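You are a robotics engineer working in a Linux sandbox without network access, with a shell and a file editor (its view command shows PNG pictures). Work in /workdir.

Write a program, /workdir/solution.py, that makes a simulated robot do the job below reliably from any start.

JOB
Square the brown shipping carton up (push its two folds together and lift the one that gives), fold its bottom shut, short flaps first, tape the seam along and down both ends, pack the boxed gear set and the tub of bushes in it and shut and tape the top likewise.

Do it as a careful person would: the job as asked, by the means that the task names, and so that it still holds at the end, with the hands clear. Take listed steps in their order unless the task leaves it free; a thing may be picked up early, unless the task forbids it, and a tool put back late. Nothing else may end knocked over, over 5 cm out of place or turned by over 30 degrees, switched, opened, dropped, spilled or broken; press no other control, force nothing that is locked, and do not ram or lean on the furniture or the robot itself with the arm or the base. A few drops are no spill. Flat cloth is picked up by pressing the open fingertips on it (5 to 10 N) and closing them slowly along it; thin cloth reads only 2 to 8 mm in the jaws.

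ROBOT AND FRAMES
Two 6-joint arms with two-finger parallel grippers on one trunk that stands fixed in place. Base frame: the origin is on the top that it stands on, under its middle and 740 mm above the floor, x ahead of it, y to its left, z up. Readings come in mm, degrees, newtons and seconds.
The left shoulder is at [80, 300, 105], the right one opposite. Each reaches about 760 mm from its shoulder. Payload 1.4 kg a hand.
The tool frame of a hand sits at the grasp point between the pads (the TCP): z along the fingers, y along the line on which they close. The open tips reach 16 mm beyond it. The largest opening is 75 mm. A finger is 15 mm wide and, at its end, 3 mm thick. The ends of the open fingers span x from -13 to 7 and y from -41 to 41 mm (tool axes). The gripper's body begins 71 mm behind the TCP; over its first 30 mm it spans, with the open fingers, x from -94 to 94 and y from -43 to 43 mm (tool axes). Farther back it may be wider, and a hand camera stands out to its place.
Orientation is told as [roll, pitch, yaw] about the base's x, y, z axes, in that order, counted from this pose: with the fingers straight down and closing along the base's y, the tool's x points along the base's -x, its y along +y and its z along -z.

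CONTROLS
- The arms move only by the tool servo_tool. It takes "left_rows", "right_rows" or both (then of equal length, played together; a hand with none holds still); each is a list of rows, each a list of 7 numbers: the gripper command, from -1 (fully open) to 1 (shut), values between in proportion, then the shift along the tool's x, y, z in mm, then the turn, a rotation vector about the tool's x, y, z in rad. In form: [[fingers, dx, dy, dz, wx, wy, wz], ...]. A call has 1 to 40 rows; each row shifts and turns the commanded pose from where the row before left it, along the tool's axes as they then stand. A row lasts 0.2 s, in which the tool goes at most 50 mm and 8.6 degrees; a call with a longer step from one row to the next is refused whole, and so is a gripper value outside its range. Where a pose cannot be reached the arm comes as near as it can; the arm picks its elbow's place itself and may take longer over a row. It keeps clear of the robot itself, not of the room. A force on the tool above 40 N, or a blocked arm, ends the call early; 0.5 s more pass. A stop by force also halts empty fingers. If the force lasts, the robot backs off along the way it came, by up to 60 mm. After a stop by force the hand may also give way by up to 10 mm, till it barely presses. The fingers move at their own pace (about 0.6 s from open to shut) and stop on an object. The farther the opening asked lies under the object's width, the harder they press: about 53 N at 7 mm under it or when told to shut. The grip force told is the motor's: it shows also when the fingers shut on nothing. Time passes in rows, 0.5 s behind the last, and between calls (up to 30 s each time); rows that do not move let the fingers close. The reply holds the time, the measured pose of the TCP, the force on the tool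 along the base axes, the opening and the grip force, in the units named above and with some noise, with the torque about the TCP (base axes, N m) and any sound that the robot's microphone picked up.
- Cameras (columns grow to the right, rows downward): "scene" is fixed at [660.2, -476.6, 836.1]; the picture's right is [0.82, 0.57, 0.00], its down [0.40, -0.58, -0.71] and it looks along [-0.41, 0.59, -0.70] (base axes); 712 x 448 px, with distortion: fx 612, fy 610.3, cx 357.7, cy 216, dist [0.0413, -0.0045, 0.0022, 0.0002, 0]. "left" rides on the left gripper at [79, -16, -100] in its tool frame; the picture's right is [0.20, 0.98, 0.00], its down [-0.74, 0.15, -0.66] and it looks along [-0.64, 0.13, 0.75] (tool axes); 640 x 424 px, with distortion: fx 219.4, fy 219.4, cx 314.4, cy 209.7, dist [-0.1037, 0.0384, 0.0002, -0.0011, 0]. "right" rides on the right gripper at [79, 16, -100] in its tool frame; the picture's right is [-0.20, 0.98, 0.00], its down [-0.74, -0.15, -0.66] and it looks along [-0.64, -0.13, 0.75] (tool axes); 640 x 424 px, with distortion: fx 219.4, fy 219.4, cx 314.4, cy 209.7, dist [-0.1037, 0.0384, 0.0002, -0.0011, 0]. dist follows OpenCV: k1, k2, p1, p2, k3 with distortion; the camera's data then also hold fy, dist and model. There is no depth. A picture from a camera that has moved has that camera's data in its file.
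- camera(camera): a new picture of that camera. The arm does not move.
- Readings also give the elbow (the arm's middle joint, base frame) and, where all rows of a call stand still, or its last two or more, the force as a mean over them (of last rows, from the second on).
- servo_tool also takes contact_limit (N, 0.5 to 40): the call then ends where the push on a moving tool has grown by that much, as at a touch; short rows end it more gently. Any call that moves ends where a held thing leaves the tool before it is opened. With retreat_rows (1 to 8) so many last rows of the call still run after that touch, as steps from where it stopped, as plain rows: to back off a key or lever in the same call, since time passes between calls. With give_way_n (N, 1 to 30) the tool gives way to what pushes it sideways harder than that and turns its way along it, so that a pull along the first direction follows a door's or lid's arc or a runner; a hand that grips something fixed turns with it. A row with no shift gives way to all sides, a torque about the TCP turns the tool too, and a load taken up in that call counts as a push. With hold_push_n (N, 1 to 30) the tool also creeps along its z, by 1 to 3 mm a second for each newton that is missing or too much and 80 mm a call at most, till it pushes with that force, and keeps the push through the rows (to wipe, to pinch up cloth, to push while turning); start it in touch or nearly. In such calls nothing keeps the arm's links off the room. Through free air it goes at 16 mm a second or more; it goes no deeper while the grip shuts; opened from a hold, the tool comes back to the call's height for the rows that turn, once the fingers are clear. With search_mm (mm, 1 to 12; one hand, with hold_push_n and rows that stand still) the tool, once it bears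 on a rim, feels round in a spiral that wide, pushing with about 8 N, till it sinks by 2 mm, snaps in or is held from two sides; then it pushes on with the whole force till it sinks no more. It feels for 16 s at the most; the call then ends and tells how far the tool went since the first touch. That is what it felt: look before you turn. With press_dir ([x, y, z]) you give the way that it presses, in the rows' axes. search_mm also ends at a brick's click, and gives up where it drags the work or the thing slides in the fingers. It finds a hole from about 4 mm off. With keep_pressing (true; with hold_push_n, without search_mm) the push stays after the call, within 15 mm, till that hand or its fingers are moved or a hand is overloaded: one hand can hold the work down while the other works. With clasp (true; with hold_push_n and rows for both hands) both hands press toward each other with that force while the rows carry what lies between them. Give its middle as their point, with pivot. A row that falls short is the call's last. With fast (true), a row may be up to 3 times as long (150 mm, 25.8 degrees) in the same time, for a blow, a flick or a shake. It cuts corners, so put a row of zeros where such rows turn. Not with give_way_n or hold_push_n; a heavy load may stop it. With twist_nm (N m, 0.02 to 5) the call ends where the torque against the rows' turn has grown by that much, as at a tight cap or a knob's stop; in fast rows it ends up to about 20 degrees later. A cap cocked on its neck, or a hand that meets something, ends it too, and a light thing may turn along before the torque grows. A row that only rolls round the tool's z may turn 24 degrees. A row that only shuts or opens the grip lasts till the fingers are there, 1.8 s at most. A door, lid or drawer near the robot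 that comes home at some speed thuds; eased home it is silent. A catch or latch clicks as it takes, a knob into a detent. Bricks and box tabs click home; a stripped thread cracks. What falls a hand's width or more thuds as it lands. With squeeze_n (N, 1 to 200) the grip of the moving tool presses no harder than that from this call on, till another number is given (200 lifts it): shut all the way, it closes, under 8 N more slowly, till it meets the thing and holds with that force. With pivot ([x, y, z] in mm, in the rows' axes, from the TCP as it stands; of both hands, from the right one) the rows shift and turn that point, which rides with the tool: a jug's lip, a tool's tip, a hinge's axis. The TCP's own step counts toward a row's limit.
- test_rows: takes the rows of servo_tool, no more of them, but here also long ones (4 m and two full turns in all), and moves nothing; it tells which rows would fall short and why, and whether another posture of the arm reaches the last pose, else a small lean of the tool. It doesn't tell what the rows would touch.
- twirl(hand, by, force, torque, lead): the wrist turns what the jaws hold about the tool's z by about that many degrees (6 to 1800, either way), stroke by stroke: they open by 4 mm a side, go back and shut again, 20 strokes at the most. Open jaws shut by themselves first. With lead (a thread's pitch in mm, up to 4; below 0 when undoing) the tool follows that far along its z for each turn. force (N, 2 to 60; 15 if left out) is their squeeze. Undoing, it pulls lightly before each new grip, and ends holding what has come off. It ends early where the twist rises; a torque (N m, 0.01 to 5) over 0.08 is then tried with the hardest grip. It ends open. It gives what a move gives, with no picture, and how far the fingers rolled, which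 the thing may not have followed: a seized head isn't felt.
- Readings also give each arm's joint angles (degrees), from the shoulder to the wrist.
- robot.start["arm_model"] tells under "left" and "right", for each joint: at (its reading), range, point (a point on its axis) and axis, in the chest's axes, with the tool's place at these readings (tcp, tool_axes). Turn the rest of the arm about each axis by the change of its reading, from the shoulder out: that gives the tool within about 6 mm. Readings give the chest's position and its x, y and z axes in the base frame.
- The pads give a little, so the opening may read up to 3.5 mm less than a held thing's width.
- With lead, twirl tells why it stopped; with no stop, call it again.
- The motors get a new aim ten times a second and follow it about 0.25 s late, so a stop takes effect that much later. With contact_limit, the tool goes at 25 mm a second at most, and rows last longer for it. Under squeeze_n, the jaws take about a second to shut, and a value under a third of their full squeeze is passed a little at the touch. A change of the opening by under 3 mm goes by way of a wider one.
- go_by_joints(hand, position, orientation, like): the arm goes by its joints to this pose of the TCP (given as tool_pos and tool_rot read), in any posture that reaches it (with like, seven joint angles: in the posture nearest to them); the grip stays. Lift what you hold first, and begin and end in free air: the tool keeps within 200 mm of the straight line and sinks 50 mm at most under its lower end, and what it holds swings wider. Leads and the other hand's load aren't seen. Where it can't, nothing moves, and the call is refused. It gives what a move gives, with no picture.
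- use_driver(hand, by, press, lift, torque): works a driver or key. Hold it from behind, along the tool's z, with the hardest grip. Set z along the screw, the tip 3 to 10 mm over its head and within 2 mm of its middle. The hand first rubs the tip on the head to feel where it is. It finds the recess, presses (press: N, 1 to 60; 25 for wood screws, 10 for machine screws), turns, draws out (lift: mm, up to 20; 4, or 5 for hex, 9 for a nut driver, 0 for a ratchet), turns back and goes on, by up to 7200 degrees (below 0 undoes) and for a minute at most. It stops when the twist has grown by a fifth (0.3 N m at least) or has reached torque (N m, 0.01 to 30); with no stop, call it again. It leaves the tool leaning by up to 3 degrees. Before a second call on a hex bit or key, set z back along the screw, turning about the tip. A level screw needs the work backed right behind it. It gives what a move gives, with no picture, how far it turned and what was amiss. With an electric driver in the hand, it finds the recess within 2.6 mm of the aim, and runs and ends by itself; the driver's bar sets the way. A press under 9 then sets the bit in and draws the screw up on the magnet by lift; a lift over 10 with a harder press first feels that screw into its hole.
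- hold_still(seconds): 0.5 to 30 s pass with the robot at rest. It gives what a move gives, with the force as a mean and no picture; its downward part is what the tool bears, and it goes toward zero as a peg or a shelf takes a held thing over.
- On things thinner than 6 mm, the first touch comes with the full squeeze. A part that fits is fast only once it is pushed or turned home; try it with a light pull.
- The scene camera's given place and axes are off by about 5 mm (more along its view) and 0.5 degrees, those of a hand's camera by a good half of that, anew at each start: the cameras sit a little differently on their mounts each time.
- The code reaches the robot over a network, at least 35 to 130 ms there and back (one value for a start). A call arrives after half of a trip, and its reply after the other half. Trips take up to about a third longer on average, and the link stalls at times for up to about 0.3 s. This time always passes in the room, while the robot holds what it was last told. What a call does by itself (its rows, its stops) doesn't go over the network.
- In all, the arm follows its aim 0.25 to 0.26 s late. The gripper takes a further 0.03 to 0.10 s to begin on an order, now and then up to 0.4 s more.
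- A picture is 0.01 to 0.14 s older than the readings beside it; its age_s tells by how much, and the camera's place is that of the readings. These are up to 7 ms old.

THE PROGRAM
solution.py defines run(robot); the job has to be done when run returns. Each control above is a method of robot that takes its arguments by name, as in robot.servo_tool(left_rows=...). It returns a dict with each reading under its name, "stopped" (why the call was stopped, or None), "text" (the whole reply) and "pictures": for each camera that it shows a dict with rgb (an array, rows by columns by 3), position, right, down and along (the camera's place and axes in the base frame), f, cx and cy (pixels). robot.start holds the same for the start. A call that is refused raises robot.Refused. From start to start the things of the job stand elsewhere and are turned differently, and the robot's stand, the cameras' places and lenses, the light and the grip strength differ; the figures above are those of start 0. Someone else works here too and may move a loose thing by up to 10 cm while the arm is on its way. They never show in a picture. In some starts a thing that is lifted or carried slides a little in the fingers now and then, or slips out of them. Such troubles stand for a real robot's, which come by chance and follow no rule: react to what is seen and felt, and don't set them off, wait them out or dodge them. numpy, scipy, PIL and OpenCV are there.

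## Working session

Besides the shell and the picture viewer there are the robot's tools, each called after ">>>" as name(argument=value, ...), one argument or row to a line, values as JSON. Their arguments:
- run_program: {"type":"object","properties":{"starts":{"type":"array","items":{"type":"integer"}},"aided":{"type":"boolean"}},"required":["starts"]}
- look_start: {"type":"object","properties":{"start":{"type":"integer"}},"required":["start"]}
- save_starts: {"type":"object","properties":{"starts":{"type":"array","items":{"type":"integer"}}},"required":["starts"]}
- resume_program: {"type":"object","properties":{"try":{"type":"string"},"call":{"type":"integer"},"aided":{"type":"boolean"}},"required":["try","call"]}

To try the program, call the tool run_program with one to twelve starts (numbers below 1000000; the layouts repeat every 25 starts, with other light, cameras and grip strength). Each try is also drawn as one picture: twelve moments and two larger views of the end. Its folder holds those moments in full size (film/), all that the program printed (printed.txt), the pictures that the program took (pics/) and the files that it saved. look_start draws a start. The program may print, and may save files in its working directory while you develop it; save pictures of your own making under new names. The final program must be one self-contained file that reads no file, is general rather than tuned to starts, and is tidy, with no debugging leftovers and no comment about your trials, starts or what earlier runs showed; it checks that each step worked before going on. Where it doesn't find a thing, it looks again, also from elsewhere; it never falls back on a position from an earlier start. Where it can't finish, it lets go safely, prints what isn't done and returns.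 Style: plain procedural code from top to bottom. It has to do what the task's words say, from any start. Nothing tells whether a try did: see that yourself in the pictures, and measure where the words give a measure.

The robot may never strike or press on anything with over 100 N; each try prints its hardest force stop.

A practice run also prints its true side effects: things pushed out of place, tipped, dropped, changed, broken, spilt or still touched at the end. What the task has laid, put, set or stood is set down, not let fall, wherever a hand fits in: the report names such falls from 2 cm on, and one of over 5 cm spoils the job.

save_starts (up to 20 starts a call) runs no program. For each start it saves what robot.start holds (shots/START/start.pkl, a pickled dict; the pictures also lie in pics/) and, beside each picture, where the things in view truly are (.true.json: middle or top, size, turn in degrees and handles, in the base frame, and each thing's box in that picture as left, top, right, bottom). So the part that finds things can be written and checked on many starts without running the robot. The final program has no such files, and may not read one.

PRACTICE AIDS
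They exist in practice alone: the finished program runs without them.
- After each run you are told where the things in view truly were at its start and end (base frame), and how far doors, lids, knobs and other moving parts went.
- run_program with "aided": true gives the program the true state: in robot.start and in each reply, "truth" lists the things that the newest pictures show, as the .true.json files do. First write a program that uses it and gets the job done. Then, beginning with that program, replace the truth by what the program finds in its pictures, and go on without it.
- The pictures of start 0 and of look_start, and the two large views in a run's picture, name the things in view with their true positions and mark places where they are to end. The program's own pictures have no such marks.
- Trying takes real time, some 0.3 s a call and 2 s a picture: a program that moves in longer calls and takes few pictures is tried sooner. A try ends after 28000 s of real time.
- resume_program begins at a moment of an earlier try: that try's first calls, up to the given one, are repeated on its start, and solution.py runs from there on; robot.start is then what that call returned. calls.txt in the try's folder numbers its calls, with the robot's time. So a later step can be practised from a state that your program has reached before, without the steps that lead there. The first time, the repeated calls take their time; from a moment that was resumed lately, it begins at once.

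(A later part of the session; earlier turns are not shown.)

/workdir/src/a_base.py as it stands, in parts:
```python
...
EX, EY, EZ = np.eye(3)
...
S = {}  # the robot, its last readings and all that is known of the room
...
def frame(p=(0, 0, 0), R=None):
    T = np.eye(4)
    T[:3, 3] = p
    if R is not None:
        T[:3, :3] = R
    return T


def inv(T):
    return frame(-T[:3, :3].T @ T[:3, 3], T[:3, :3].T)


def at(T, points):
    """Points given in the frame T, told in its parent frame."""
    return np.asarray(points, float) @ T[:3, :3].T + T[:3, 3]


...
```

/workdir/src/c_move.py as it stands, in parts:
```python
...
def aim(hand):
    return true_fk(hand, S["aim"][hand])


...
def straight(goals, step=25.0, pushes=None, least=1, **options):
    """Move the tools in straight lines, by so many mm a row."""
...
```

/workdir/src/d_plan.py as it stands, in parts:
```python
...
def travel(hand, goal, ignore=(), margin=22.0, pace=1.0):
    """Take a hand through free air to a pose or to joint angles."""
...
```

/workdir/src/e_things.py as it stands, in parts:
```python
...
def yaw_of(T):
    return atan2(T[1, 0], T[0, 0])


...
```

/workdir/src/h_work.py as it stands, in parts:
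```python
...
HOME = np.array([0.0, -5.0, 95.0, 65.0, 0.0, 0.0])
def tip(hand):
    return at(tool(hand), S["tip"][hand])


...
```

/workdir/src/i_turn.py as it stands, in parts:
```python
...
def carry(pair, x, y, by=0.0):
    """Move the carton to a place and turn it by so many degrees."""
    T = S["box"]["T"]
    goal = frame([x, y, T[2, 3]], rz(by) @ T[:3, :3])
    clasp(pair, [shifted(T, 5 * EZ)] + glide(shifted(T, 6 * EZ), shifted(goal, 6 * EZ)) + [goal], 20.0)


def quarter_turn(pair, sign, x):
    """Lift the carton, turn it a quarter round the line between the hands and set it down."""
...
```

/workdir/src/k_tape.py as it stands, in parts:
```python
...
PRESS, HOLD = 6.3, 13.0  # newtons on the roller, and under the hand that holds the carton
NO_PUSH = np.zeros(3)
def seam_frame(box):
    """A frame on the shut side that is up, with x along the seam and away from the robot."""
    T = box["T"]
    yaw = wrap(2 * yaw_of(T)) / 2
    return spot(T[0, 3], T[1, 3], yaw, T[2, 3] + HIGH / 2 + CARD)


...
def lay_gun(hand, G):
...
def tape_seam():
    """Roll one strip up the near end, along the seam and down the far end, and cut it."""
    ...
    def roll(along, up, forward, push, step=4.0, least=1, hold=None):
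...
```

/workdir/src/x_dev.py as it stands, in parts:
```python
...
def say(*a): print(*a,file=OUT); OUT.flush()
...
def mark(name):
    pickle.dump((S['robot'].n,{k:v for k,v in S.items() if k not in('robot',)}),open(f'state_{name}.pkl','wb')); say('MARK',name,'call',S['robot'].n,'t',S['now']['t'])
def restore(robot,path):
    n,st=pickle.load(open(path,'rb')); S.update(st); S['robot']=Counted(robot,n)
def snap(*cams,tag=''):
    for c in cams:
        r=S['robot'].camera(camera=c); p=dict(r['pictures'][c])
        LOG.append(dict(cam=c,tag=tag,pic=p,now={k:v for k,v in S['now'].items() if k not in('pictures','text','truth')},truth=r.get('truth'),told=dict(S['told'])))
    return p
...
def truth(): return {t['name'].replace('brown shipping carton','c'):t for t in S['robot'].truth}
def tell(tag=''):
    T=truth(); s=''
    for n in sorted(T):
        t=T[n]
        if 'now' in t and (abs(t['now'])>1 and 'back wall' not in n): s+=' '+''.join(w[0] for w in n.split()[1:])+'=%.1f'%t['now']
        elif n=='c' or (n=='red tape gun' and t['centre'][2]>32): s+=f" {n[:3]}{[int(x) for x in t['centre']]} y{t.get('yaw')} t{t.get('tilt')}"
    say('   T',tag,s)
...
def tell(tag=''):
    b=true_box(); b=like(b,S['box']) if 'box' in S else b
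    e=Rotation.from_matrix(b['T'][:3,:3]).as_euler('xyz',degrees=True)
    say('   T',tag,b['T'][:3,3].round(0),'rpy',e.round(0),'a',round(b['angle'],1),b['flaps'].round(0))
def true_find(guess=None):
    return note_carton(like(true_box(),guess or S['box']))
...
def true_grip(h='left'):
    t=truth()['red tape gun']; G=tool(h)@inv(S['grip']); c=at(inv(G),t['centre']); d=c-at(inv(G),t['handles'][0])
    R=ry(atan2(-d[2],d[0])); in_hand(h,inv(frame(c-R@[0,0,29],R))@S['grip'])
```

```bash
cd /workdir && cat src/i_turn.py src/j_fold.py src/k_tape.py src/x_dev.py e.py; cat b.sh o.sh p.py lib.py
```

```text
# ---------------------------------------------------------------- moving the carton between both hands

CLASP = 7.0  # newtons


def facing_walls(box, pair):
    """Which of two opposite walls is on each hand's side."""
    return {h: max(pair, key=lambda k: SIDE[h] * wall_frames(box)[k][1, 3]) for h in HANDS}


def clasp(pair, way, above=0.0, driver=None):
    """Take the carton by two opposite walls through a list of poses.

    Each hand presses a little toward a fold, which keeps the walls square. With driver, the
    right hand has its fingers spread, starts with these axes and turns with the carton.
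    """
    box = S["box"]
    boxes = [box] + [moved(box, T) for T in way]
    picks = np.linspace(0, len(way), 4).round().astype(int)
    shapes = [carton_blocks(boxes[i]) for i in picks]
    widths = {"left": 0.0, "right": 0.0 if driver is None else 52.0}
    aside = np.clip(0.5 * (93.0 - box["angle"]), -4, 9)
    paths, inward, spots = {}, {}, {}
    for h, k in facing_walls(box, pair).items():
        local = above * wall_frames(box)[k][2, :3] * [1, 0, 1] + [aside if k < 2 else -aside, -CARD, 0]
        points = spots[h] = [at(wall_frames(b)[k], local) for b in boxes]
        inward[h] = [wall_frames(b)[k][:3, 1] for b in boxes]
        if widths[h]:
            axes = [(b["T"] @ inv(box["T"]))[:3, :3] @ driver for b in boxes]
        else:
            s = SIDE[h]
            choices = leans(-s * np.array([90, 75, 105, 65, 50, 120]), (58, 50, 42), s * np.array([-80, -60, -35, 0, 135, -135, 90]))
            best = easiest(h, choices, lambda c: [touching(points[i], lean(*c), inward[h][i]) for i in picks], shapes, enough=26)
            axes = [lean(*best)] * len(boxes)
        paths[h] = [touching(p, R, n) for p, R, n in zip(points, axes, inward[h])]
    pushes = {h: CLASP * unit(np.subtract(spots[OTHER[h]], spots[h])) for h in HANDS}
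    use_fingertips(widths)
    for h in HANDS:
        travel(h, shifted(paths[h][0], -18 * inward[h][0]), margin=14)
    settle(*HANDS, within=3.0)
    straight({h: shifted(paths[h][0], 2 * inward[h][0]) for h in HANDS}, 5)
    straight({h: paths[h][0] for h in HANDS}, 5, {h: pushes[h][0] for h in HANDS}, least=3)
    slack = sum((tool(h) @ frame(TIP) - aim(h) @ frame(TIP))[:3, 3] @ inward[h][0] for h in HANDS)
    say('slack', round(slack, 1)); onwalls(pair)  #D
    paths = {h: [shifted(T, slack / 2 * n) for T, n in zip(paths[h], inward[h])] for h in HANDS}
    through({h: paths[h][1:] for h in HANDS}, {h: pushes[h][1:] for h in HANDS})
    onwalls(pair); tell()  #D
    through({h: [shifted(paths[h][-1], -d * inward[h][-1]) for d in (0, 0, 4, 10, 20)] for h in HANDS},
            {h: [f * pushes[h][-1] for f in (0.5, 0.1, 0, 0, 0)] for h in HANDS})
    note_carton(boxes[-1])


def glide(A, B, step=12.0):
    """Poses from A to B, starting and ending gently."""
    far, angle = apart(A, B)
    n = int(max(far / step, angle / (step / 2.5))) + 2
    return [between(A, B, t) for t in np.cumsum(np.r_[0.5, np.ones(n - 2), 0.5]) / (n - 1)]


def carry(pair, x, y, by=0.0):
    """Move the carton to a place and turn it by so many degrees."""
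    T = S["box"]["T"]
    goal = frame([x, y, T[2, 3]], rz(by) @ T[:3, :3])
    clasp(pair, [shifted(T, 5 * EZ)] + glide(shifted(T, 6 * EZ), shifted(goal, 6 * EZ)) + [goal], 20.0)


def quarter_turn(pair, sign, x):
    """Lift the carton, turn it a quarter round the line between the hands and set it down."""
    box = S["box"]
    T = box["T"]

    def raised(t, gap):
        R = ry(90 * sign * t) @ T[:3, :3]
        low = min(B[2, 3] - np.abs(B[2, :3]) @ half for B, half in carton_blocks(moved(box, frame(R=R))))
        return frame([T[0, 3] + t * (x - T[0, 3]), T[1, 3], gap - low], R)

    way = [raised(0, g) for g in (4, 10)] + [raised(t, 16) for t in np.linspace(0, 1, 21)] + [raised(1, g) for g in (10, 5, 0)]
    clasp(pair, way, driver=ry(14 - 45 * sign) @ lean(90, 57, 180))


# ---------------------------------------------------------------- folding flaps

def bent(box, pair, angle):
    flaps = box["flaps"].copy()
    flaps[list(pair)] = angle
    return carton(box["T"], box["angle"], flaps)


def fold_pair(pair, end, reach, choices, rest):
    """Fold two opposite flaps at once, a hand on each, and hold them till the creases have set."""
    box = S["box"]
    angles = np.linspace(0, end, int(end / 5))
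    picks = np.linspace(0, len(angles) - 1, 4).round().astype(int)
    shapes = [carton_blocks(bent(box, pair, angles[i])) for i in picks]
    paths, normals, mates = {}, {}, None
    for h, wall in facing_walls(box, [k % 4 for k in pair]).items():
        frames = [flap_frame(box, wall + pair[0] // 4 * 4, a) for a in angles]
        normals[h] = np.array([F[:3, 1] for F in frames])
        azimuth = atan2(normals[h][0][1], normals[h][0][0])

        def pose(choice, i):
            skew, tilt, roll = choice
            R = lean(azimuth + SIDE[h] * skew, tilt - 0.22 * max(angles[i] - 20, 0), -SIDE[h] * roll)
            return touching(at(frames[i], [0, -CARD, reach]), R, normals[h][i])

        best = easiest(h, choices, lambda c: [pose(c, i) for i in picks], shapes, mates=mates, enough=26)
        paths[h] = [pose(best, i) for i in range(len(angles))]
        mates = [body(h, true_ik(h, paths[h][i])[0], 0.0)[0] for i in picks]
    pushes = {h: normals[h] * np.interp(angles, [0, 45, 90], [0, 200 / reach, 260 / reach])[:, None] for h in HANDS}
    use_fingertips({h: 0.0 for h in HANDS})
    for h in HANDS:
        travel(h, shifted(paths[h][0], -20 * normals[h][0]), margin=14)
    settle(*HANDS, within=3.0)
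    straight({h: paths[h][0] for h in HANDS}, 8)
    through(paths, pushes)
    tell()  #D
    wait(15)
    show('left'); show('right'); tell()  #D
    back = np.flatnonzero(angles > rest - 8)[::-2]
    through({h: [paths[h][i] for i in back] for h in HANDS}, {h: np.zeros(3) for h in HANDS})
    straight({h: shifted(aim(h), -25 * normals[h][back[-1]]) for h in HANDS}, 12)
    note_carton(bent(box, pair, rest))


# ---------------------------------------------------------------- taping

GUN_WEIGHT, GUN_MIDDLE = 4.5, np.array([15.0, -3.0, 29.0])
END = LONG / 2 + CARD
TAIL = 46.0  # how far the roller goes down each end
PRESS, HOLD = 6.3, 13.0  # newtons on the roller, and under the hand that holds the carton
NO_PUSH = np.zeros(3)


def seam_frame(box):
    """A frame on the shut side that is up, with x along the seam and away from the robot."""
    T = box["T"]
    yaw = wrap(2 * yaw_of(T)) / 2
    return spot(T[0, 3], T[1, 3], yaw, T[2, 3] + HIGH / 2 + CARD)


def in_hand(hand, grip):
    """Note that the hand holds the gun; grip is the tool's pose in the gun's frame."""
    S["grip"] = grip
    S["held"][hand] = np.column_stack([at(inv(grip), GUN_BALLS[:, :3]), GUN_BALLS[:, 3]])
    S["load"][hand] = (GUN_WEIGHT, at(inv(grip), GUN_MIDDLE))
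    S["tip"][hand] = at(inv(grip), ROLLER)


def note_gun(G):
    S["gun"] = G
    S["things"]["gun"] = [block(G, [-154, -30, 0], [-20, -4, 48]), block(G, [-30, -63, 0], [154, 63, 58])]


def take_gun(hand, grip):
    G = S["gun"]
    jaws({hand: 64.0}, squeeze_n=200)
    S["tip"][hand] = np.zeros(3)
    travel(hand, shifted(G @ grip, 80 * EZ))
    settle(hand)
    straight({hand: G @ grip}, 12)
    settle(hand)
    jaws({hand: 0.0})
    del S["things"]["gun"]
    in_hand(hand, grip)
    straight({hand: shifted(G @ grip, 80 * EZ)}, 10)


def lay_gun(hand, G):
    T = G @ S["grip"]
    travel(hand, shifted(T, 70 * EZ), margin=25, pace=0.6)
    settle(hand, within=3.0)
    straight({hand: shifted(T, 10 * EZ)}, 10)
    straight({hand: shifted(T, -2 * EZ)}, 3)
    S["tip"][hand] = S["load"][hand][1]
    straight({hand: T}, 3, {hand: -GUN_WEIGHT * EZ}, least=4)
    jaws({hand: 64.0})
    S["held"][hand], S["load"][hand], S["push"][hand] = np.zeros((0, 4)), (0.0, np.zeros(3)), np.zeros(6)
    S["tip"][hand] = np.zeros(3)
    straight({hand: shifted(T, 80 * EZ)}, 12)
    note_gun(G)


def rolling(seam, along, up, forward):
    """The tool's pose with the roller's axle at a place of the seam's frame and the gun leaning forward."""
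    R = ry(forward) @ np.column_stack([-EZ, -EX, EY])
    return seam @ frame([along, 0, up], R) @ frame(-ROLLER) @ S["grip"]


def holding(seam, along, up, skew, tilt):
    """The right hand with a fingertip on either side of the seam."""
    return touching(at(seam, [along, 0, up]), lean(yaw_of(seam) + skew, tilt, 180), -EZ)


def hold_flaps():
    """Press both long flaps flat with the open fingers of the right hand, near the seam's far end."""
    seam = seam_frame(S["box"])
    use_fingertips({"right": 75.0})

    def path(c):
        return [holding(seam, 58, 65, 30, c[0] + 6), holding(seam, 60, 6, 35, c[0]), holding(seam, 65, -2, c[1], c[0])]

    poses = path(easiest("right", [(t, s) for s in (48, 42) for t in (35, 42, 50)], path, [None] * 3, 75.0))
    travel("right", poses[0], margin=10)
    settle("right", within=2.5)
    straight({"right": poses[1]}, 8, {"right": -2 * EZ})
    straight({"right": poses[2]}, 5, {"right": -9 * EZ})


def bring_gun():
    """Hang the gun before the carton's near end, by way of the air over the carton."""
    seam = seam_frame(S["box"])
    travel("left", rolling(seam, -40, 105, 12), margin=25, pace=0.7)
    straight({"left": rolling(seam, -END - ROLLER_RADIUS - 28, 100, 8)}, 14)
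    straight({"left": rolling(seam, -END - ROLLER_RADIUS - 24, -TAIL, 7)}, 16)


def tape_seam():
    """Roll one strip up the near end, along the seam and down the far end, and cut it."""
    seam, r = seam_frame(S["box"]), ROLLER_RADIUS
    ahead = seam[:3, 0]

    def roll(along, up, forward, push, step=4.0, least=1, hold=None):
        goals, pushes = {"left": rolling(seam, along, up, forward)}, {"left": push}
        if hold is not None:
            goals["right"], pushes["right"] = aim("right"), hold
        S["heard"] = ""
        straight(goals, step, pushes, least)
        say('roll', along, up, forward, at(inv(seam), tip("left")).round(0), felt_push("left"), S["heard"])  #D
        return S["heard"]

    straight({"left": rolling(seam, -END - r - 16, -TAIL, 5)}, 6)
    settle("left", within=2.5)
    snap('scene'); gun(); tell()  #D
    roll(-END - r, -TAIL, 5, 0.7 * ahead)
    roll(-END - r, -TAIL, 5, PRESS * ahead, least=4, hold=-HOLD * EZ - 2.5 * ahead)
    near = at(inv(seam), tip("left"))[0] + r - 2
    roll(near - r, -3, 5, PRESS * ahead, 5)
    tell()  #D
    roll(near - r, 3, 5, ahead, least=3, hold=-9 * EZ)
    roll(near - r, r + 2, 5, ahead)
    roll(near + 7, r + 1, 5, 0.4 * ahead)
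    roll(near + 7, r, 5, 0.4 * ahead - PRESS * EZ, least=4)
    roll(near + 40, r, 8, -PRESS * EZ, 5)
    straight({"right": aim("right") @ frame([0, 0, -35])}, 8, {"right": NO_PUSH})
    travel("right", HOME, margin=14)
    tell()  #D
    roll(0, r, 25, -PRESS * EZ, 5)
    roll(60, r, 40, -PRESS * EZ, 5)
    mates = [np.vstack(body("left", S["aim"]["left"]))] * 2
    choice = easiest("right", [(s, t) for s in (45, 30, 60) for t in (35, 45, 25)],
                     lambda c: [holding(seam, -55, up, *c) for up in (25, 0)], [None] * 2, 75.0, mates)
    travel("right", holding(seam, -55, 25, *choice), margin=14)
    straight({"right": holding(seam, -55, -2, *choice)}, 6)
    roll(60, r, 42, -PRESS * EZ, least=3, hold=-HOLD * EZ)
    roll(END - 15, r, 48, -PRESS * EZ, 5)
    roll(END + 1, r, 48, -PRESS * EZ, 3)
    roll(END + r, r - 2, 50, -EZ, least=3)
    roll(END + r + 6, -8, 52, NO_PUSH)
    roll(END + r, -8, 52, -0.7 * ahead - 0.3 * EZ)
    roll(END + r, -8, 52, -PRESS * ahead - 0.3 * EZ, least=4, hold=-HOLD * EZ + 2.5 * ahead)
    roll(END + r, -TAIL, 52, -PRESS * ahead)
    snap('scene'); tell()  #D
    for forward in (42, 35, 28, 20):
        if "snap" in roll(END + r, -TAIL, forward, -PRESS * ahead, 6):
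            break
    roll(END + r + 8, -TAIL, forward, NO_PUSH, least=4, hold=-6 * EZ)
    roll(END + r + 25, -TAIL + 20, 45, NO_PUSH, 8)
    straight({"right": aim("right") @ frame([0, 0, -35])}, 8, {"right": NO_PUSH})

import pickle, time, copy, sys, traceback
np.set_printoptions(suppress=True,linewidth=220,precision=1)
LOG=[]; OUT=open('out.txt','w')
def say(*a): print(*a,file=OUT); OUT.flush()
class Counted:
    def __init__(s,robot,n=0): s.r=robot; s.n=n; s.start=robot.start; s.Refused=robot.Refused; s.truth=robot.start.get('truth')
    def __getattr__(s,name):
        def f(**k):
            r=getattr(s.r,name)(**k); s.n+=1; s.truth=r.get('truth',s.truth)
            extra=[l for l in r['text'].split('\n') if not l.startswith(('t:','left_','right_','chest','left joints','right joints','stops so'))]
            extra=[l for l in extra if not ('rip' in l or 'snap' in l)]
            if extra and name!='camera': say('  !',s.n,str(extra)[:400])
            return r
        return f
def mark(name):
    pickle.dump((S['robot'].n,{k:v for k,v in S.items() if k not in('robot',)}),open(f'state_{name}.pkl','wb')); say('MARK',name,'call',S['robot'].n,'t',S['now']['t'])
def restore(robot,path):
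    n,st=pickle.load(open(path,'rb')); S.update(st); S['robot']=Counted(robot,n)
def snap(*cams,tag=''):
    for c in cams:
        r=S['robot'].camera(camera=c); p=dict(r['pictures'][c])
        LOG.append(dict(cam=c,tag=tag,pic=p,now={k:v for k,v in S['now'].items() if k not in('pictures','text','truth')},truth=r.get('truth'),told=dict(S['told'])))
    return p
def dump(): pickle.dump(LOG,open('log.pkl','wb'))
def truth(): return {t['name'].replace('brown shipping carton','c'):t for t in S['robot'].truth}
def tell(tag=''):
    T=truth(); s=''
    for n in sorted(T):
        t=T[n]
        if 'now' in t and (abs(t['now'])>1 and 'back wall' not in n): s+=' '+''.join(w[0] for w in n.split()[1:])+'=%.1f'%t['now']
        elif n=='c' or (n=='red tape gun' and t['centre'][2]>32): s+=f" {n[:3]}{[int(x) for x in t['centre']]} y{t.get('yaw')} t{t.get('tilt')}"
    say('   T',tag,s)
def show(h,tag=''):
    n=S['now']; tip=frame(S['tip'][h]); A=aim(h)@tip; T=tool(h)@tip
    extra=[l for l in n['text'].split('\n') if not l.startswith(('t:','left_','right_','chest','left joints','right joints','stops so'))]
    say(tag,S['robot'].n,n['t'],h[0],'aim',A[:3,3].round(0),'d',(T-A)[:3,3].round(1),'push',felt_push(h).round(1),n[h+'_opening'],extra or '')
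def cal9():
    for h in HANDS:
        z=np.load(f'/workdir/v/cal9_{h}.npy').reshape(8,6); S['errors'][h]=z[[0,2,3,4,5,6,7,1]]
LIMIT=500
def watchdog():
    import threading, os, faulthandler
    def bark():
        say('WATCHDOG'); faulthandler.dump_traceback(file=OUT); OUT.flush()
        try: dump()
        finally: os._exit(3)
    t=threading.Timer(LIMIT,bark); t.daemon=True; t.start(); return t
def run(robot):
    dog=watchdog(); t0=time.time()
    try: trial(robot)
    except Exception: say(''.join(l[:150]+'\n' for l in traceback.format_exc().split('\n') if '^^' not in l)[-900:])
    dump(); dog.cancel(); say('real',round(time.time()-t0))
_send=send
def send(told,**k):
    ok=_send(told,**k)
    if not ok and not S.get('lenient'): raise Trouble('stopped '+S['now']['text'].split('\n')[-1])
    return ok
def ang():
    T=truth(); return [T[n]['now'] for n in ('c left wall','c right wall') if n in T][0]

WALLS=['left','right','front','back']
def true_box(T=None):
    T=T or truth(); names=[f'c {w} wall' for w in WALLS]+[f'c {w} {e} flap' for e in ('bottom','top') for w in WALLS]; names[2]='c'
    old=S.setdefault('tb',dict(a=2.,f=np.zeros(8)))
    for n in names[:2]:
        if n in T: old['a']=T[n]['now']
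    if names[3] in T: old['a']=180-T[names[3]]['now']
    for k in range(8):
        if names[4+k] in T: old['f'][k]=T[names[4+k]]['now']
    B=carton_blocks(carton(np.eye(4),old['a'],old['f'])); I=[i for i,n in enumerate(names) if n in T]
    P=np.array([B[i][0][:3,3] for i in I]); Q=np.array([T[names[i]]['centre'] for i in I])
    R=Rotation.align_vectors(Q-Q.mean(0),P-P.mean(0))[0].as_matrix()
    return carton(frame(Q.mean(0)-R@P.mean(0),R),old['a'],old['f'])
def like(b,guess):
    return min([b,spun(b)],key=lambda c:apart(c['T'],guess['T'])[1])
def tell(tag=''):
    b=true_box(); b=like(b,S['box']) if 'box' in S else b
    e=Rotation.from_matrix(b['T'][:3,:3]).as_euler('xyz',degrees=True)
    say('   T',tag,b['T'][:3,3].round(0),'rpy',e.round(0),'a',round(b['angle'],1),b['flaps'].round(0))
def true_find(guess=None):
    return note_carton(like(true_box(),guess or S['box']))
_through=through
def through(paths,pushes=None,**o):
    n=max(len(p) for p in paths.values()); m=S.get('split')
    if not m or n<=m+2: return _through(paths,pushes,**o)
    for i in range(0,n,m):
        ok=_through({h:p[i:i+m] for h,p in paths.items()},pushes and {h:(p[i:i+m] if np.ndim(p)==2 else p) for h,p in pushes.items()},**o)
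        S.get('each',lambda:[show(h,' .') for h in paths])()
        [snap(c) for c in S.get('cams',['scene'])]; tell()
    return ok
def onwalls(pair=(0,1)):
    b=like(true_box(),S['box'])
    say('  on',*[at(inv(wall_frames(b)[k]),tip(h)).round(0) for h,k in facing_walls(b,pair).items()])
def gun(h='left'):
    T=truth(); t=T.get('red tape gun')
    if t:
        G=tool(h)@inv(S['grip']); say('   G centre',at(inv(G),t['centre']).round(0),'handle',at(inv(G),t['handles'][0]).round(0),'torques',(felt_torques(h)*100).round(0))
def others():
    for n,t in truth().items():
        if not n.startswith(('c','blue','boxed','tub','red tape gun')): say('   O',t)
def true_grip(h='left'):
    t=truth()['red tape gun']; G=tool(h)@inv(S['grip']); c=at(inv(G),t['centre']); d=c-at(inv(G),t['handles'][0])
    R=ry(atan2(-d[2],d[0])); in_hand(h,inv(frame(c-R@[0,0,29],R))@S['grip'])
def trial(robot):
    restore(robot,'/workdir/runs/043_start9/state_half.pkl')
    h='left'; seam=seam_frame(S['box']); ex=seam[:3,0]; r=ROLLER_RADIUS; in_hand(h,S['grip'])
    x=at(inv(seam),tip(h))[0]; say(x)
    for j in (17,21,25,29,33,37):
        S['heard']=''
        straight({h:rolling(seam,x,r,3)},6,{h:-EZ},least=3); x+=j
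        straight({h:rolling(seam,x,r,3)},6); a=at(inv(seam),tip(h))[0]
        straight({h:rolling(seam,x,r,3)},6,{h:-6*EZ},least=3); say(j,round(a,1),at(inv(seam),tip(h)).round(1),S['heard'])
    snap('scene')
cat src/[a-w]_*.py src/x_dev.py e.py > solution.py
d=$(ls -d runs/* | tail -1); echo $d; cat $d/out.txt
from tools import *
import os
if os.path.exists("v/a.png"): os.remove("v/a.png")
import sys
d=sorted(glob.glob('runs/*'))[-1]; L=pickle.load(open(d+'/log.pkl','rb'))
cols=int(sys.argv[1]); sc=float(sys.argv[2]); I=eval(sys.argv[3]) if len(sys.argv)>3 else range(len(L))
sheet([L[i]['pic']['rgb'] for i in I],cols,scale=sc,labels=[f"{i} {L[i].get('tag','')}" for i in I])
import glob,pickle,numpy as np
for f in sorted(glob.glob('/workdir/src/[a-w]_*.py')): exec(open(f).read())
np.set_printoptions(suppress=True,precision=1,linewidth=200)
class Fake:
    def __init__(s,k): s.start=pickle.load(open(f'/workdir/shots/{k}/start.pkl','rb'))
TIP=np.array([0,0,15.])
def chk(h,T,w=0,ign=('arm','table')):
    q,sp=ik(h,T); return q.round(0),round(sp),round(room(h,ign,width=w)(q))
begin(Fake(9))
import itertools
def search(h,pts,boxes,azs,tilts,rolls,width=0,top=6,daz=None):
    out=[]
    shapes=[carton_blocks(b) if isinstance(b,dict) else b for b in boxes]
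    daz=daz if daz is not None else [0]*len(pts)
    for az,t,r in itertools.product(azs,tilts,rolls):
        worst=None
        for p,sh,d in zip(pts,shapes,daz):
            T=tip_at(p,lean(az+d,t,r))
            if ik(h,T)[1]<0: worst=None;break
            e=ease(h,T,sh,width); worst=e if worst is None else np.minimum(worst,e)
        if worst is not None: out.append((round(worst.min()),az,t,r,worst.round(0)))
    out.sort(key=lambda o:-o[0])
    for o in out[:top]: print('  ',h,*o)
```

```bash
cd /workdir && cat runs/046_start9/out.txt | cut -c1-200; echo ----; grep -n roll runs/043_start9/out.txt | cut -c1-160; head -c 600 runs/046_start9/calls.txt; tail -n 3 runs/046_start9/calls.txt
```

```text
   G centre [-2. -1. 28.] handle [-94. -20.  35.] torques [ 50. -47.  92. -19. -15.   0.]
easiest right 35 [35 48]
 147 330.8 r aim [319. 128. 178.] d [-11.5   6.4  -3.5] push [ 1.7 -0.  -9.5] 75.3 
   T  [268.  85. 123.] rpy [-0. -0. 36.] a 89.9 [90. 90. 90. 85. -0. -0.  1. -0.]
MARK gun call 148 t 330.8
   G centre [-1. -2. 29.] handle [-93. -20.  36.] torques [50. 48. 15. 11. -8. -4.]
   T  [268.  85. 123.] rpy [-0. -0. 36.] a 89.9 [90. 90. 90. 86. -0. -0.  1. -1.]
roll -121.0 -46.0 5 [-121.   -3.  -43.] [ 0.4  0.4 -0.6] 
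roll -121.0 -46.0 5 [-117.   -2.  -44.] [ 4.4  3.5 -0.5] heard: rip
roll -118.62169161187435 -3 5 [-114.   -1.   -8.] [ 4.3  3.7 -0.5] heard: rip
   T  [270.  84. 123.] rpy [-0.  0. 37.] a 89.9 [90. 90. 90. 87. -0. -0.  1. -1.]
roll -118.62169161187435 3 5 [-118.   -1.   -2.] [ 0.7  0.4 -0.9] 
roll -118.62169161187435 14.0 5 [-116.    0.    9.] [ 1.3 -0.6 -1.5] 
roll -99.62169161187435 13.0 5 [-109.   -6.   15.] [0.4 1.7 0.1] 
roll -99.62169161187435 12.0 5 [-117.   15.  -18.] [ 3.   1.  -4.2] heard: rip
  ! 159 ['left hand out of reach, approached as far as the arm can: row 9 (row 9: the arm would meet the other arm; short by 4.0 mm and 0.0 degrees)']
ution.py", line 1081, in tape_seam
    roll(near + 40, r, 8, -PRESS * EZ, 5)
  File "solution.py", line 1065, in roll
    straight(goals, step, pushes, least)
  File "solution.py", line 405, in straight
    return through({h: [between(start[h], T, (i + 1) / n) for i in range(n)] for h, T in goals.items()},
                   pushes, **options)
  File "solution.py", line 1192, in through
    if not m or n<=m+2: return _through(paths,pushes,**o)
  File "solution.py", line 397, in through
    return follow({h: [q for q, _ in path] for h, path in solved.items()}, pushes, **options)
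  File "solution.py", line 389, in follow
    return send(told, **options)
  File "solution.py", line 1163, in send
    if not ok and not S.get('lenient'): raise Trouble('stopped '+S['now']['text'].split('\n')[-1])
<run_path>.Trouble: stopped chest axes: [[1.0, 0.0, 0.0001], [0.0, 1.0, 0.0], [-0.0001, 0.0, 1.0]]


real 48
----
1:near roller [-138.    1.  -56.] push [ 0.  -0.3 -0.6]
3:press roller [-124.    2.  -58.] push [ 5.   0.1 -0.1]
6:up roller [-122.   -2.   -7.] push [ 4.8  0.8 -0.3]
8:over roller [-118.   -1.   17.] push [ 0.8 -0.7 -1.1]
10:in roller [-97.   1.  13.] push [ 0.3 -0.5 -0.8]
13:down roller [-93.   1.  10.] push [ 0.3  0.5 -4.5]
16:along roller [-68.   0.  10.] push [ 0.1  0.3 -4.8]
22:along roller [ 5. -2. 13.] push [-0.   0.2 -4.5]
25:along roller [84. -4. 18.] push [ 0.3  0.7 -5.7]
28:edge roller [116.   2.  10.] push [-0.6 -0.9 -4.3]
31:over roller [130.  -0.   4.] push [-0.1  0.1 -0.3]
33:in roller [123.   1.  -8.] push [ 0.2 -0.2  0.2]
36:press roller [117.   4. -14.] push [-4.6 -0.7 -0.6]
39:down roller [117.   5. -46.] push [-4.4 -0.7 -0.7]
43:lean35 roller [115.   1. -50.] push [-4.3 -0.1 -1.4]
45:lean25 roller [116.  -1. -43.] push [-4.2  0.1 -2.4]
47:lean15 roller [120.  -3. -36.] push [-4.2 -0.1 -3.8]
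49:off roller [130.  -2. -42.] push [ 0.1 -0.1 -2. ]
51:away roller [177.  -1. -49.] push [ 0.2  0.1 -0.8]
1 0.8 s go_by_joints
2 1.6 s go_by_joints
3 5.0 s servo_tool
4 5.0 s camera
5 6.2 s servo_tool
6 6.3 s camera
7 7.1 s servo_tool
8 7.8 s servo_tool
9 9.4 s servo_tool
10 11.6 s servo_tool
11 12.8 s servo_tool
12 16.0 s servo_tool
13 17.8 s servo_tool
14 18.9 s servo_tool
15 20.1 s servo_tool
16 22.7 s servo_tool
17 22.8 s camera
18 23.9 s servo_tool
19 24.0 s camera
20 24.8 s servo_tool
21 26.4 s servo_tool
22 28.4 s servo_tool
23 29.6 s servo_tool
24 31.9 s servo_tool
25 33.7 s servo_tool
26 34.9 s servo_tool
27 36.1 s servo_tool
28 37.5 s servo_tool
29 39.9 s servo_tool
30 44.9 s servo_tool
157 341.8 s servo_tool
158 343.2 s servo_tool
159 345.6 s servo_tool
```

View /workdir/start0/pics/000_scene.png

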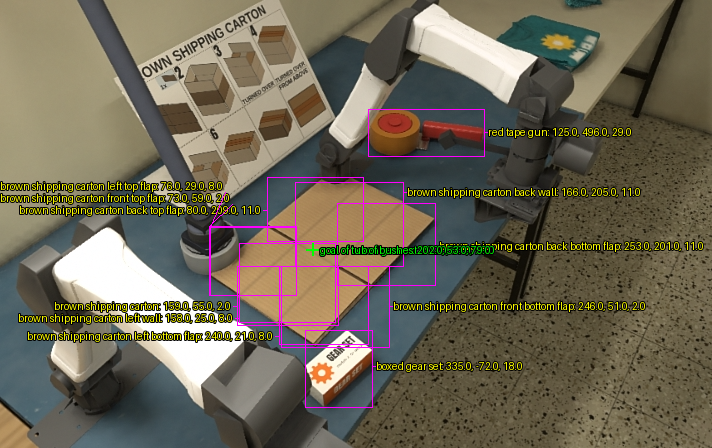

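```bash
cd /workdir && python3 - <<'E'
s=open('src/k_tape.py').read()
a=s.index('    roll(near - r, r + 2, 5, ahead)')
b=s.index('    straight({"right": aim("right") @ frame([0, 0, -35])}, 8, {"right": NO_PUSH})\n    travel')
s=s[:a]+'''    roll(near - r, r + 11, 5, 0.4 * ahead)
    for ahead_by in (13, 18, 23, 28):
        roll(near + ahead_by, r + 7, 5, NO_PUSH)
        if at(inv(seam), tip("left"))[0] > near + 8:
            break
    roll(near + ahead_by, r, 5, 0.4 * ahead - PRESS * EZ, least=5)
'''+s[b:]
open('src/k_tape.py','w').write(s)
E
cat > e.py <<'E'
def trial(robot):
    restore(robot,'/workdir/runs/046_start9/state_gun.pkl')
    snap('scene'); true_grip(); true_find()
    tape_seam()
    travel('right',HOME,margin=14)
    snap('scene'); mark('taped')
    lay_gun('left',S['gun']); travel('left',HOME)
    snap('scene'); mark('laid'); say(truth()['red tape gun'])
E
./b.sh
```

```text
bash: ./b.sh: Permission denied
```

>>> resume_program(
  try="046_start9",
  call=148,
  aided=true,
)

```text
start 9: the program ran to its end; ended at 346 s after 12 calls; force stops 0; side effects: order box back bottom is still touched; order box front bottom is still touched; order gun is still touched; picture: runs/048_start9/film.png
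truly, at the start (base frame, mm): brown shipping carton middle [215.0, 140.0, 2.0], turned 90.0 degrees; boxed gear set middle [346.0, -104.0, 18.0], turned 88.0 degrees; brown shipping carton inside top [257.0, 140.0, 79.0], turned 90.0 degrees; tub of bushes middle [132.0, -51.0, 19.0], turned 80.0 degrees; brown shipping carton back bottom flap middle [301.0, 290.0, 11.0], turned to 0.0 degrees (shut 90.0, open 0.0); blue plug middle [325.0, -444.0, 7.0], turned -90.0 degrees; brown shipping carton back wall middle [215.0, 290.0, 11.0], turned to 178.0 degrees (shut 90.0, open 0.0); brown shipping carton front bottom flap middle [301.0, 140.0, 2.0], turned to 0.0 degrees (shut 90.0, open 0.0); brown shipping carton left bottom flap middle [297.0, 110.0, 8.0], turned to 0.0 degrees (shut 90.0, open 0.0); blue plug middle [325.0, -496.0, 7.0], turned -90.0 degrees; brown shipping carton left wall middle [215.0, 110.0, 8.0], turned to 2.0 degrees (shut 90.0, open 0.0); brown shipping carton back top flap middle [129.0, 290.0, 11.0], turned to 0.0 degrees (shut 90.0, open 0.0); blue motor lead middle [201.0, -470.0, 3.0]; brown shipping carton front top flap middle [129.0, 140.0, 2.0], turned to 0.0 degrees (shut 90.0, open 0.0); brown shipping carton left top flap middle [133.0, 110.0, 8.0], turned to 0.0 degrees (shut 90.0, open 0.0); red tape gun middle [186.0, 541.0, 29.0], turned -170.0 degrees
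truly, at the end (base frame, mm): brown shipping carton middle [327.0, 27.0, 124.0], turned 36.0 degrees; boxed gear set middle [349.0, -310.0, 18.0], turned 88.0 degrees; brown shipping carton inside top [282.0, 90.0, 166.0], turned 36.0 degrees; tub of bushes middle [248.0, -336.0, 19.0], turned 80.0 degrees; brown shipping carton right bottom flap middle [338.0, 130.0, 168.0], turned to 90.0 degrees (shut 90.0, open 0.0); brown shipping carton back bottom flap middle [260.0, 121.0, 174.0], turned to 87.8 degrees (shut 90.0, open 0.0); brown shipping carton front bottom flap middle [305.0, 58.0, 173.0], turned to 88.3 degrees (shut 90.0, open 0.0); brown shipping carton right wall middle [369.0, 152.0, 124.0], turned to 89.8 degrees (shut 90.0, open 0.0); red tape gun middle [170.0, 26.0, 286.0], turned -134.0 degrees; brown shipping carton back wall middle [237.0, 152.0, 124.0], turned to 90.2 degrees (shut 90.0, open 0.0); brown shipping carton left bottom flap middle [227.0, 50.0, 169.0], turned to 89.6 degrees (shut 90.0, open 0.0); brown shipping carton right top flap middle [369.0, 152.0, 42.0], turned to -0.0 degrees (shut 90.0, open 0.0); brown shipping carton left wall middle [196.0, 27.0, 124.0], turned to 89.9 degrees (shut 90.0, open 0.0); brown shipping carton back top flap middle [237.0, 153.0, 38.0], turned to -1.2 degrees (shut 90.0, open 0.0); brown shipping carton front top flap middle [327.0, 28.0, 38.0], turned to 1.4 degrees (shut 90.0, open 0.0); brown shipping carton left top flap middle [196.0, 27.0, 42.0], turned to -0.0 degrees (shut 90.0, open 0.0)
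truly, parts that move: brown shipping carton back bottom flap turns from 90 (shut) to 0 (open) degrees: 0 at the start, 0 to 87.8 on the way, 87.8 at the end; brown shipping carton back wall turns from 90 (shut) to 0 (open) degrees: 178 at the start, 90.1 to 178 on the way, 90.2 at the end; brown shipping carton front bottom flap turns from 90 (shut) to 0 (open) degrees: 0 at the start, 0 to 90.3 on the way, 88.3 at the end; brown shipping carton left bottom flap turns from 90 (shut) to 0 (open) degrees: 0 at the start, 0 to 90 on the way, 89.6 at the end; brown shipping carton left wall turns from 90 (shut) to 0 (open) degrees: 2 at the start, 2 to 89.9 on the way, 89.9 at the end; brown shipping carton back top flap turns from 90 (shut) to 0 (open) degrees: 0 at the start, -1.2 to 0 on the way, -1.2 at the end; brown shipping carton front top flap turns from 90 (shut) to 0 (open) degrees: 0 at the start, 0 to 1.7 on the way, 1.4 at the end; brown shipping carton left top flap turns from 90 (shut) to 0 (open) degrees: 0 at the start, 0 to 0 on the way, -0 at the end
The robot stopped short: ['left hand out of reach, approached as far as the arm can: row 1 (row 1: the arm would meet the other arm; short by 13.0 mm and 3.0 degrees)']
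```

```bash
cd /workdir && ./o.sh | cut -c1-200; python3 p.py 2 1
```

```text
bash: ./o.sh: Permission denied
Traceback (most recent call last):
  File "/workdir/p.py", line 7, in <module>
    sheet([L[i]['pic']['rgb'] for i in I],cols,scale=sc,labels=[f"{i} {L[i].get('tag','')}" for i in I])
    ~~~~~^^^^^^^^^^^^^^^^^^^^^^^^^^^^^^^^^^^^^^^^^^^^^^^^^^^^^^^^^^^^^^^^^^^^^^^^^^^^^^^^^^^^^^^^^^^^^^^
  File "/workdir/tools.py", line 20, in sheet
    w=max(i.width for i in ims); h=max(i.height for i in ims)
ValueError: max() iterable argument is empty
```

```bash
cd /workdir && sh b.sh && tail -n 9 solution.py
```

```text
    R=ry(atan2(-d[2],d[0])); in_hand(h,inv(frame(c-R@[0,0,29],R))@S['grip'])
def trial(robot):
    restore(robot,'/workdir/runs/046_start9/state_gun.pkl')
    snap('scene'); true_grip(); true_find()
    tape_seam()
    travel('right',HOME,margin=14)
    snap('scene'); mark('taped')
    lay_gun('left',S['gun']); travel('left',HOME)
    snap('scene'); mark('laid'); say(truth()['red tape gun'])
```

>>> resume_program(
  try="046_start9",
  call=148,
  aided=true,
)

```text
start 9: the program ran to its end; ended at 415 s after 42 calls; force stops 0; side effects: none; picture: runs/049_start9/film.png
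truly, at the start (base frame, mm): brown shipping carton middle [215.0, 140.0, 2.0], turned 90.0 degrees; boxed gear set middle [346.0, -104.0, 18.0], turned 88.0 degrees; brown shipping carton inside top [257.0, 140.0, 79.0], turned 90.0 degrees; tub of bushes middle [132.0, -51.0, 19.0], turned 80.0 degrees; brown shipping carton back bottom flap middle [301.0, 290.0, 11.0], turned to 0.0 degrees (shut 90.0, open 0.0); blue plug middle [325.0, -444.0, 7.0], turned -90.0 degrees; brown shipping carton back wall middle [215.0, 290.0, 11.0], turned to 178.0 degrees (shut 90.0, open 0.0); brown shipping carton front bottom flap middle [301.0, 140.0, 2.0], turned to 0.0 degrees (shut 90.0, open 0.0); brown shipping carton left bottom flap middle [297.0, 110.0, 8.0], turned to 0.0 degrees (shut 90.0, open 0.0); blue plug middle [325.0, -496.0, 7.0], turned -90.0 degrees; brown shipping carton left wall middle [215.0, 110.0, 8.0], turned to 2.0 degrees (shut 90.0, open 0.0); brown shipping carton back top flap middle [129.0, 290.0, 11.0], turned to 0.0 degrees (shut 90.0, open 0.0); blue motor lead middle [201.0, -470.0, 3.0]; brown shipping carton front top flap middle [129.0, 140.0, 2.0], turned to 0.0 degrees (shut 90.0, open 0.0); brown shipping carton left top flap middle [133.0, 110.0, 8.0], turned to 0.0 degrees (shut 90.0, open 0.0); red tape gun middle [186.0, 541.0, 29.0], turned -170.0 degrees
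truly, at the end (base frame, mm): brown shipping carton middle [307.0, 15.0, 124.0], turned 35.0 degrees; boxed gear set middle [349.0, -310.0, 18.0], turned 88.0 degrees; brown shipping carton inside top [263.0, 78.0, 166.0], turned 35.0 degrees; tub of bushes middle [248.0, -336.0, 19.0], turned 80.0 degrees; brown shipping carton right wall middle [351.0, 139.0, 124.0], turned to 89.9 degrees (shut 90.0, open 0.0); brown shipping carton right bottom flap middle [320.0, 117.0, 168.0], turned to 90.0 degrees (shut 90.0, open 0.0); brown shipping carton right top flap middle [351.0, 139.0, 42.0], turned to -0.0 degrees (shut 90.0, open 0.0); brown shipping carton back wall middle [220.0, 142.0, 124.0], turned to 90.1 degrees (shut 90.0, open 0.0); brown shipping carton back bottom flap middle [241.0, 110.0, 172.0], turned to 90.3 degrees (shut 90.0, open 0.0); blue plug middle [325.0, -444.0, 7.0], turned -90.0 degrees; brown shipping carton front bottom flap middle [285.0, 47.0, 172.0], turned to 90.2 degrees (shut 90.0, open 0.0); blue plug middle [325.0, -496.0, 7.0], turned -90.0 degrees; blue motor lead middle [201.0, -470.0, 3.0]; brown shipping carton left bottom flap middle [207.0, 39.0, 168.0], turned to 90.0 degrees (shut 90.0, open 0.0); brown shipping carton front top flap middle [306.0, 16.0, 38.0], turned to 0.9 degrees (shut 90.0, open 0.0); brown shipping carton left wall middle [175.0, 18.0, 124.0], turned to 89.9 degrees (shut 90.0, open 0.0)
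truly, parts that move: brown shipping carton back bottom flap turns from 90 (shut) to 0 (open) degrees: 0 at the start, 0 to 90.3 on the way, 90.3 at the end; brown shipping carton back wall turns from 90 (shut) to 0 (open) degrees: 178 at the start, 90.1 to 178 on the way, 90.1 at the end; brown shipping carton front bottom flap turns from 90 (shut) to 0 (open) degrees: 0 at the start, 0 to 90.3 on the way, 90.2 at the end; brown shipping carton left bottom flap turns from 90 (shut) to 0 (open) degrees: 0 at the start, 0 to 90 on the way, 90 at the end; brown shipping carton left wall turns from 90 (shut) to 0 (open) degrees: 2 at the start, 2 to 89.9 on the way, 89.9 at the end; brown shipping carton back top flap turns from 90 (shut) to 0 (open) degrees: 0 at the start, 0 to 0 on the way, 0 at the end; brown shipping carton front top flap turns from 90 (shut) to 0 (open) degrees: 0 at the start, 0 to 2 on the way, 0.9 at the end; brown shipping carton left top flap turns from 90 (shut) to 0 (open) degrees: 0 at the start, 0 to 0 on the way, -0 at the end
```

```bash
cd /workdir && sh o.sh | cut -c1-200; python3 p.py 2 1
```

```text
runs/049_start9
   G centre [ 1.  0. 29.] handle [-92. -19.  29.] torques [ 38.  77. -73.  15.   1.  -1.]
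   T  [265.  86. 123.] rpy [ 0. -0. 35.] a 89.9 [90. 90. 90. 86. -0. -0.  1. -0.]
roll -121.0 -46.0 5 [-120.   -2.  -43.] [ 0.   0.9 -0.1] 
roll -121.0 -46.0 5 [-115.   -1.  -44.] [ 4.  4. -0.] heard: rip
roll -117.31574758778675 -3 5 [-112.   -0.   -3.] [ 4.4  3.3 -0.9] heard: rip
   T  [268.  85. 124.] rpy [-0.  1. 36.] a 89.9 [90. 90. 90. 88. -0. -0.  2. -0.]
roll -117.31574758778675 3 5 [-113.    0.    3.] [ 0.9 -0.4 -1.7] 
roll -117.31574758778675 23.0 5 [-114.   -0.   23.] [ 0.2 -0.4 -1.5] 
roll -92.31574758778675 19.0 5 [-94.  -2.  25.] [ 0.1  0.2 -0.4] 
roll -92.31574758778675 12.0 5 [-90.   2.  11.] [ 0.8 -0.8 -7.6] heard: rip
   T  [267.  83. 123.] rpy [-0. -0. 35.] a 89.9 [90. 90. 90. 90. -0. -0.  2. -0.]
roll 0 12.0 25 [-0.  2. 12.] [ 0.2 -0.7 -6.4] heard: rip, rip, rip, rip, rip
roll 60 12.0 40 [56.  1. 13.] [ 0.1  0.6 -6.1] heard: rip, rip, rip, rip
easiest right 26 [45 35]
roll 60 12.0 42 [59.  1. 13.] [ 0.2  0.3 -5.7] 
roll 94.0 12.0 48 [90.  3. 14.] [ 0.5  0.4 -5.6] heard: rip, rip
roll 110.0 12.0 48 [105.   3.  14.] [ 0.3 -0.2 -6.6] 
roll 121.0 10.0 50 [124.   2.   6.] [ 0.1 -0.2  0.2] 
roll 127.0 -8 52 [127.   2.  -5.] [ 0.4 -0.1  0.5] 
roll 121.0 -8 52 [123.   3.  -8.] [-0.4 -1.  -0.6] 
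roll 121.0 -8 52 [120.   5.  -6.] [-4.8 -4.7 -1.1] heard: rip
roll 121.0 -46.0 52 [119.   3. -35.] [-5.1 -4.  -1.4] heard: rip, rip
   T  [265.  82. 123.] rpy [ 0. -0. 35.] a 89.9 [90. 90. 90. 90. -0. -0.  1. -0.]
roll 121.0 -46.0 42 [118.   2. -38.] [-5.  -3.9 -1.8] 
roll 121.0 -46.0 35 [118.   2. -38.] [-4.9 -3.9 -2.2] heard: snap
roll 129.0 -46.0 35 [125.   3. -46.] [ 0.5 -0.6 -0.2] 
roll 146.0 -26.0 45 [142.   2. -27.] [0.4 0.4 0.6] 
MARK taped call 181 t 393.5
MARK laid call 190 t 414.7
{'name': 'red tape gun', 'centre': [173.0, 541.0, 29.0], 'size': [307.0, 125.0, 58.0], 'yaw': -170.0, 'tilt': 0, 'foot_top_z': [0.0, 58.0], 'handles': [[262.0, 574.0, 29.0]]}
real 94
```

View /workdir/v/a.png

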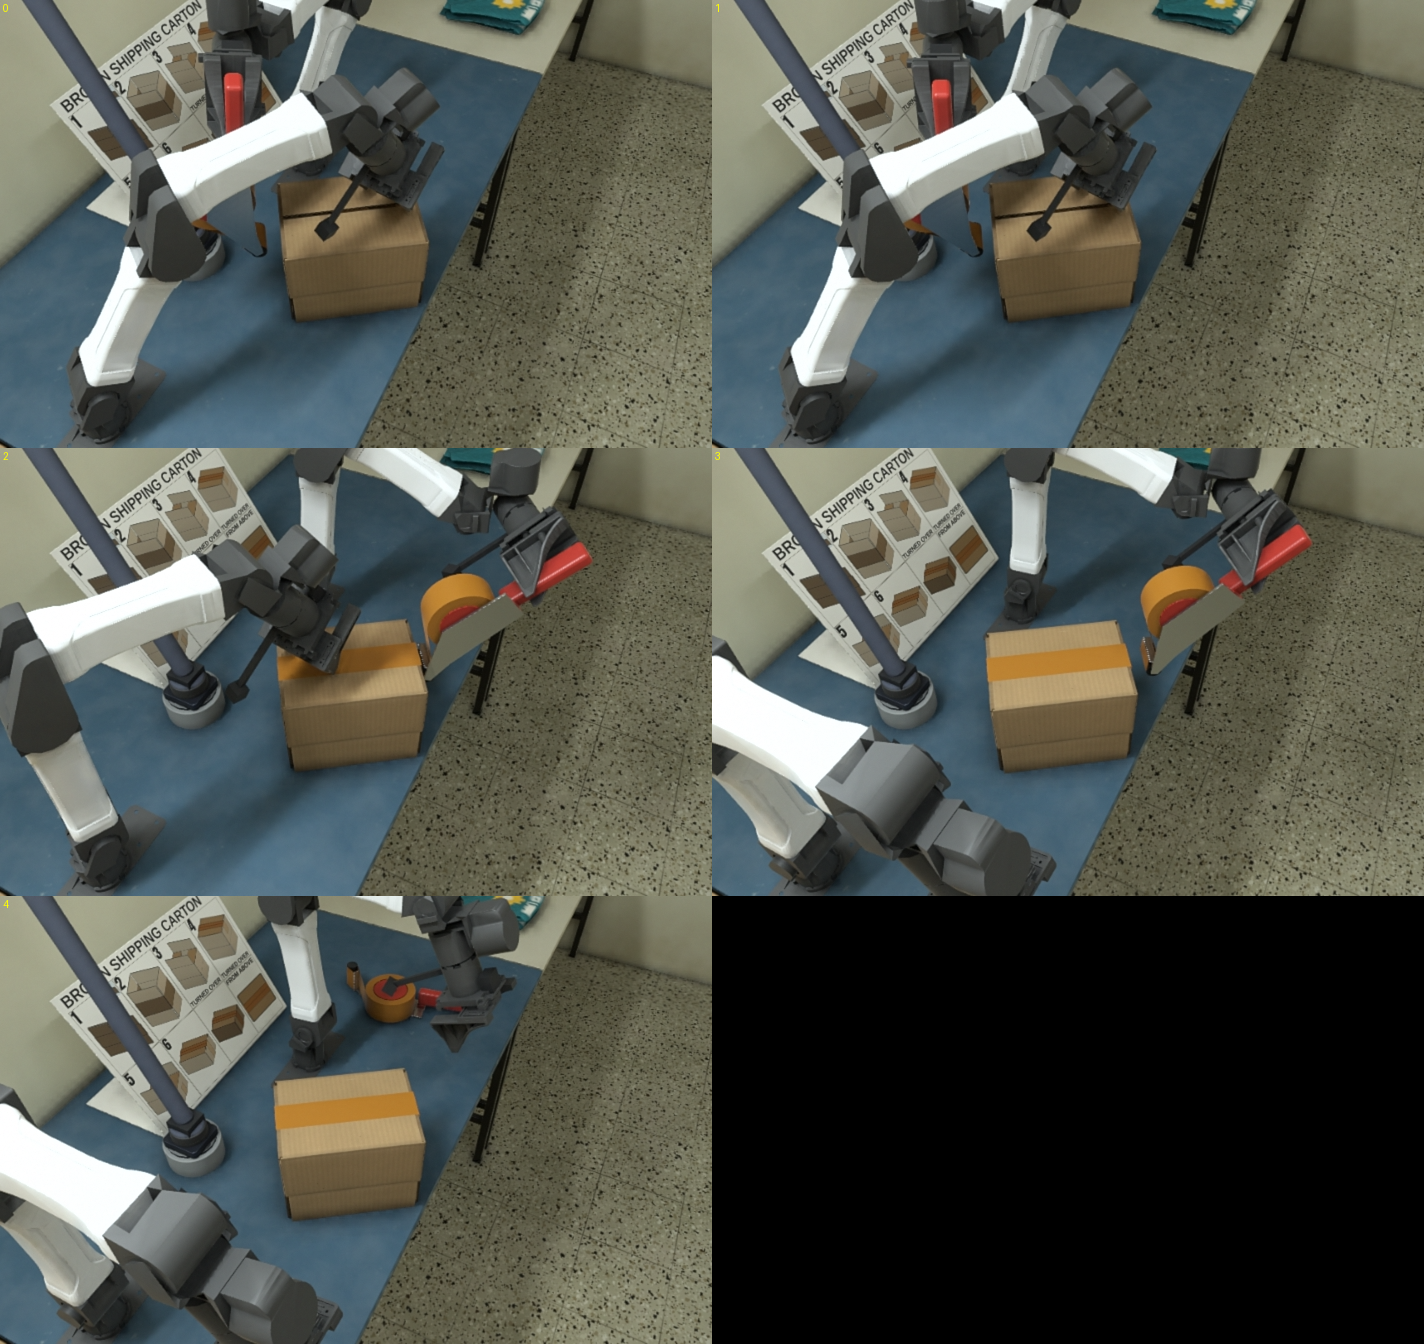

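```bash
cd /workdir && cat > e.py <<'E'
def trial(robot):
    restore(robot,'/workdir/runs/049_start9/state_laid.pkl')
    def look():
        snap('scene'); true_find(); tell()
    look()
    carry((0,1),240,80,90-yaw_of(seam_frame(S['box']))); look()
    quarter_turn((0,1),1,240); look()
    quarter_turn((0,1),1,240); look()
    mark('flipped')
E
sh b.sh
```

```text
(no output)
```

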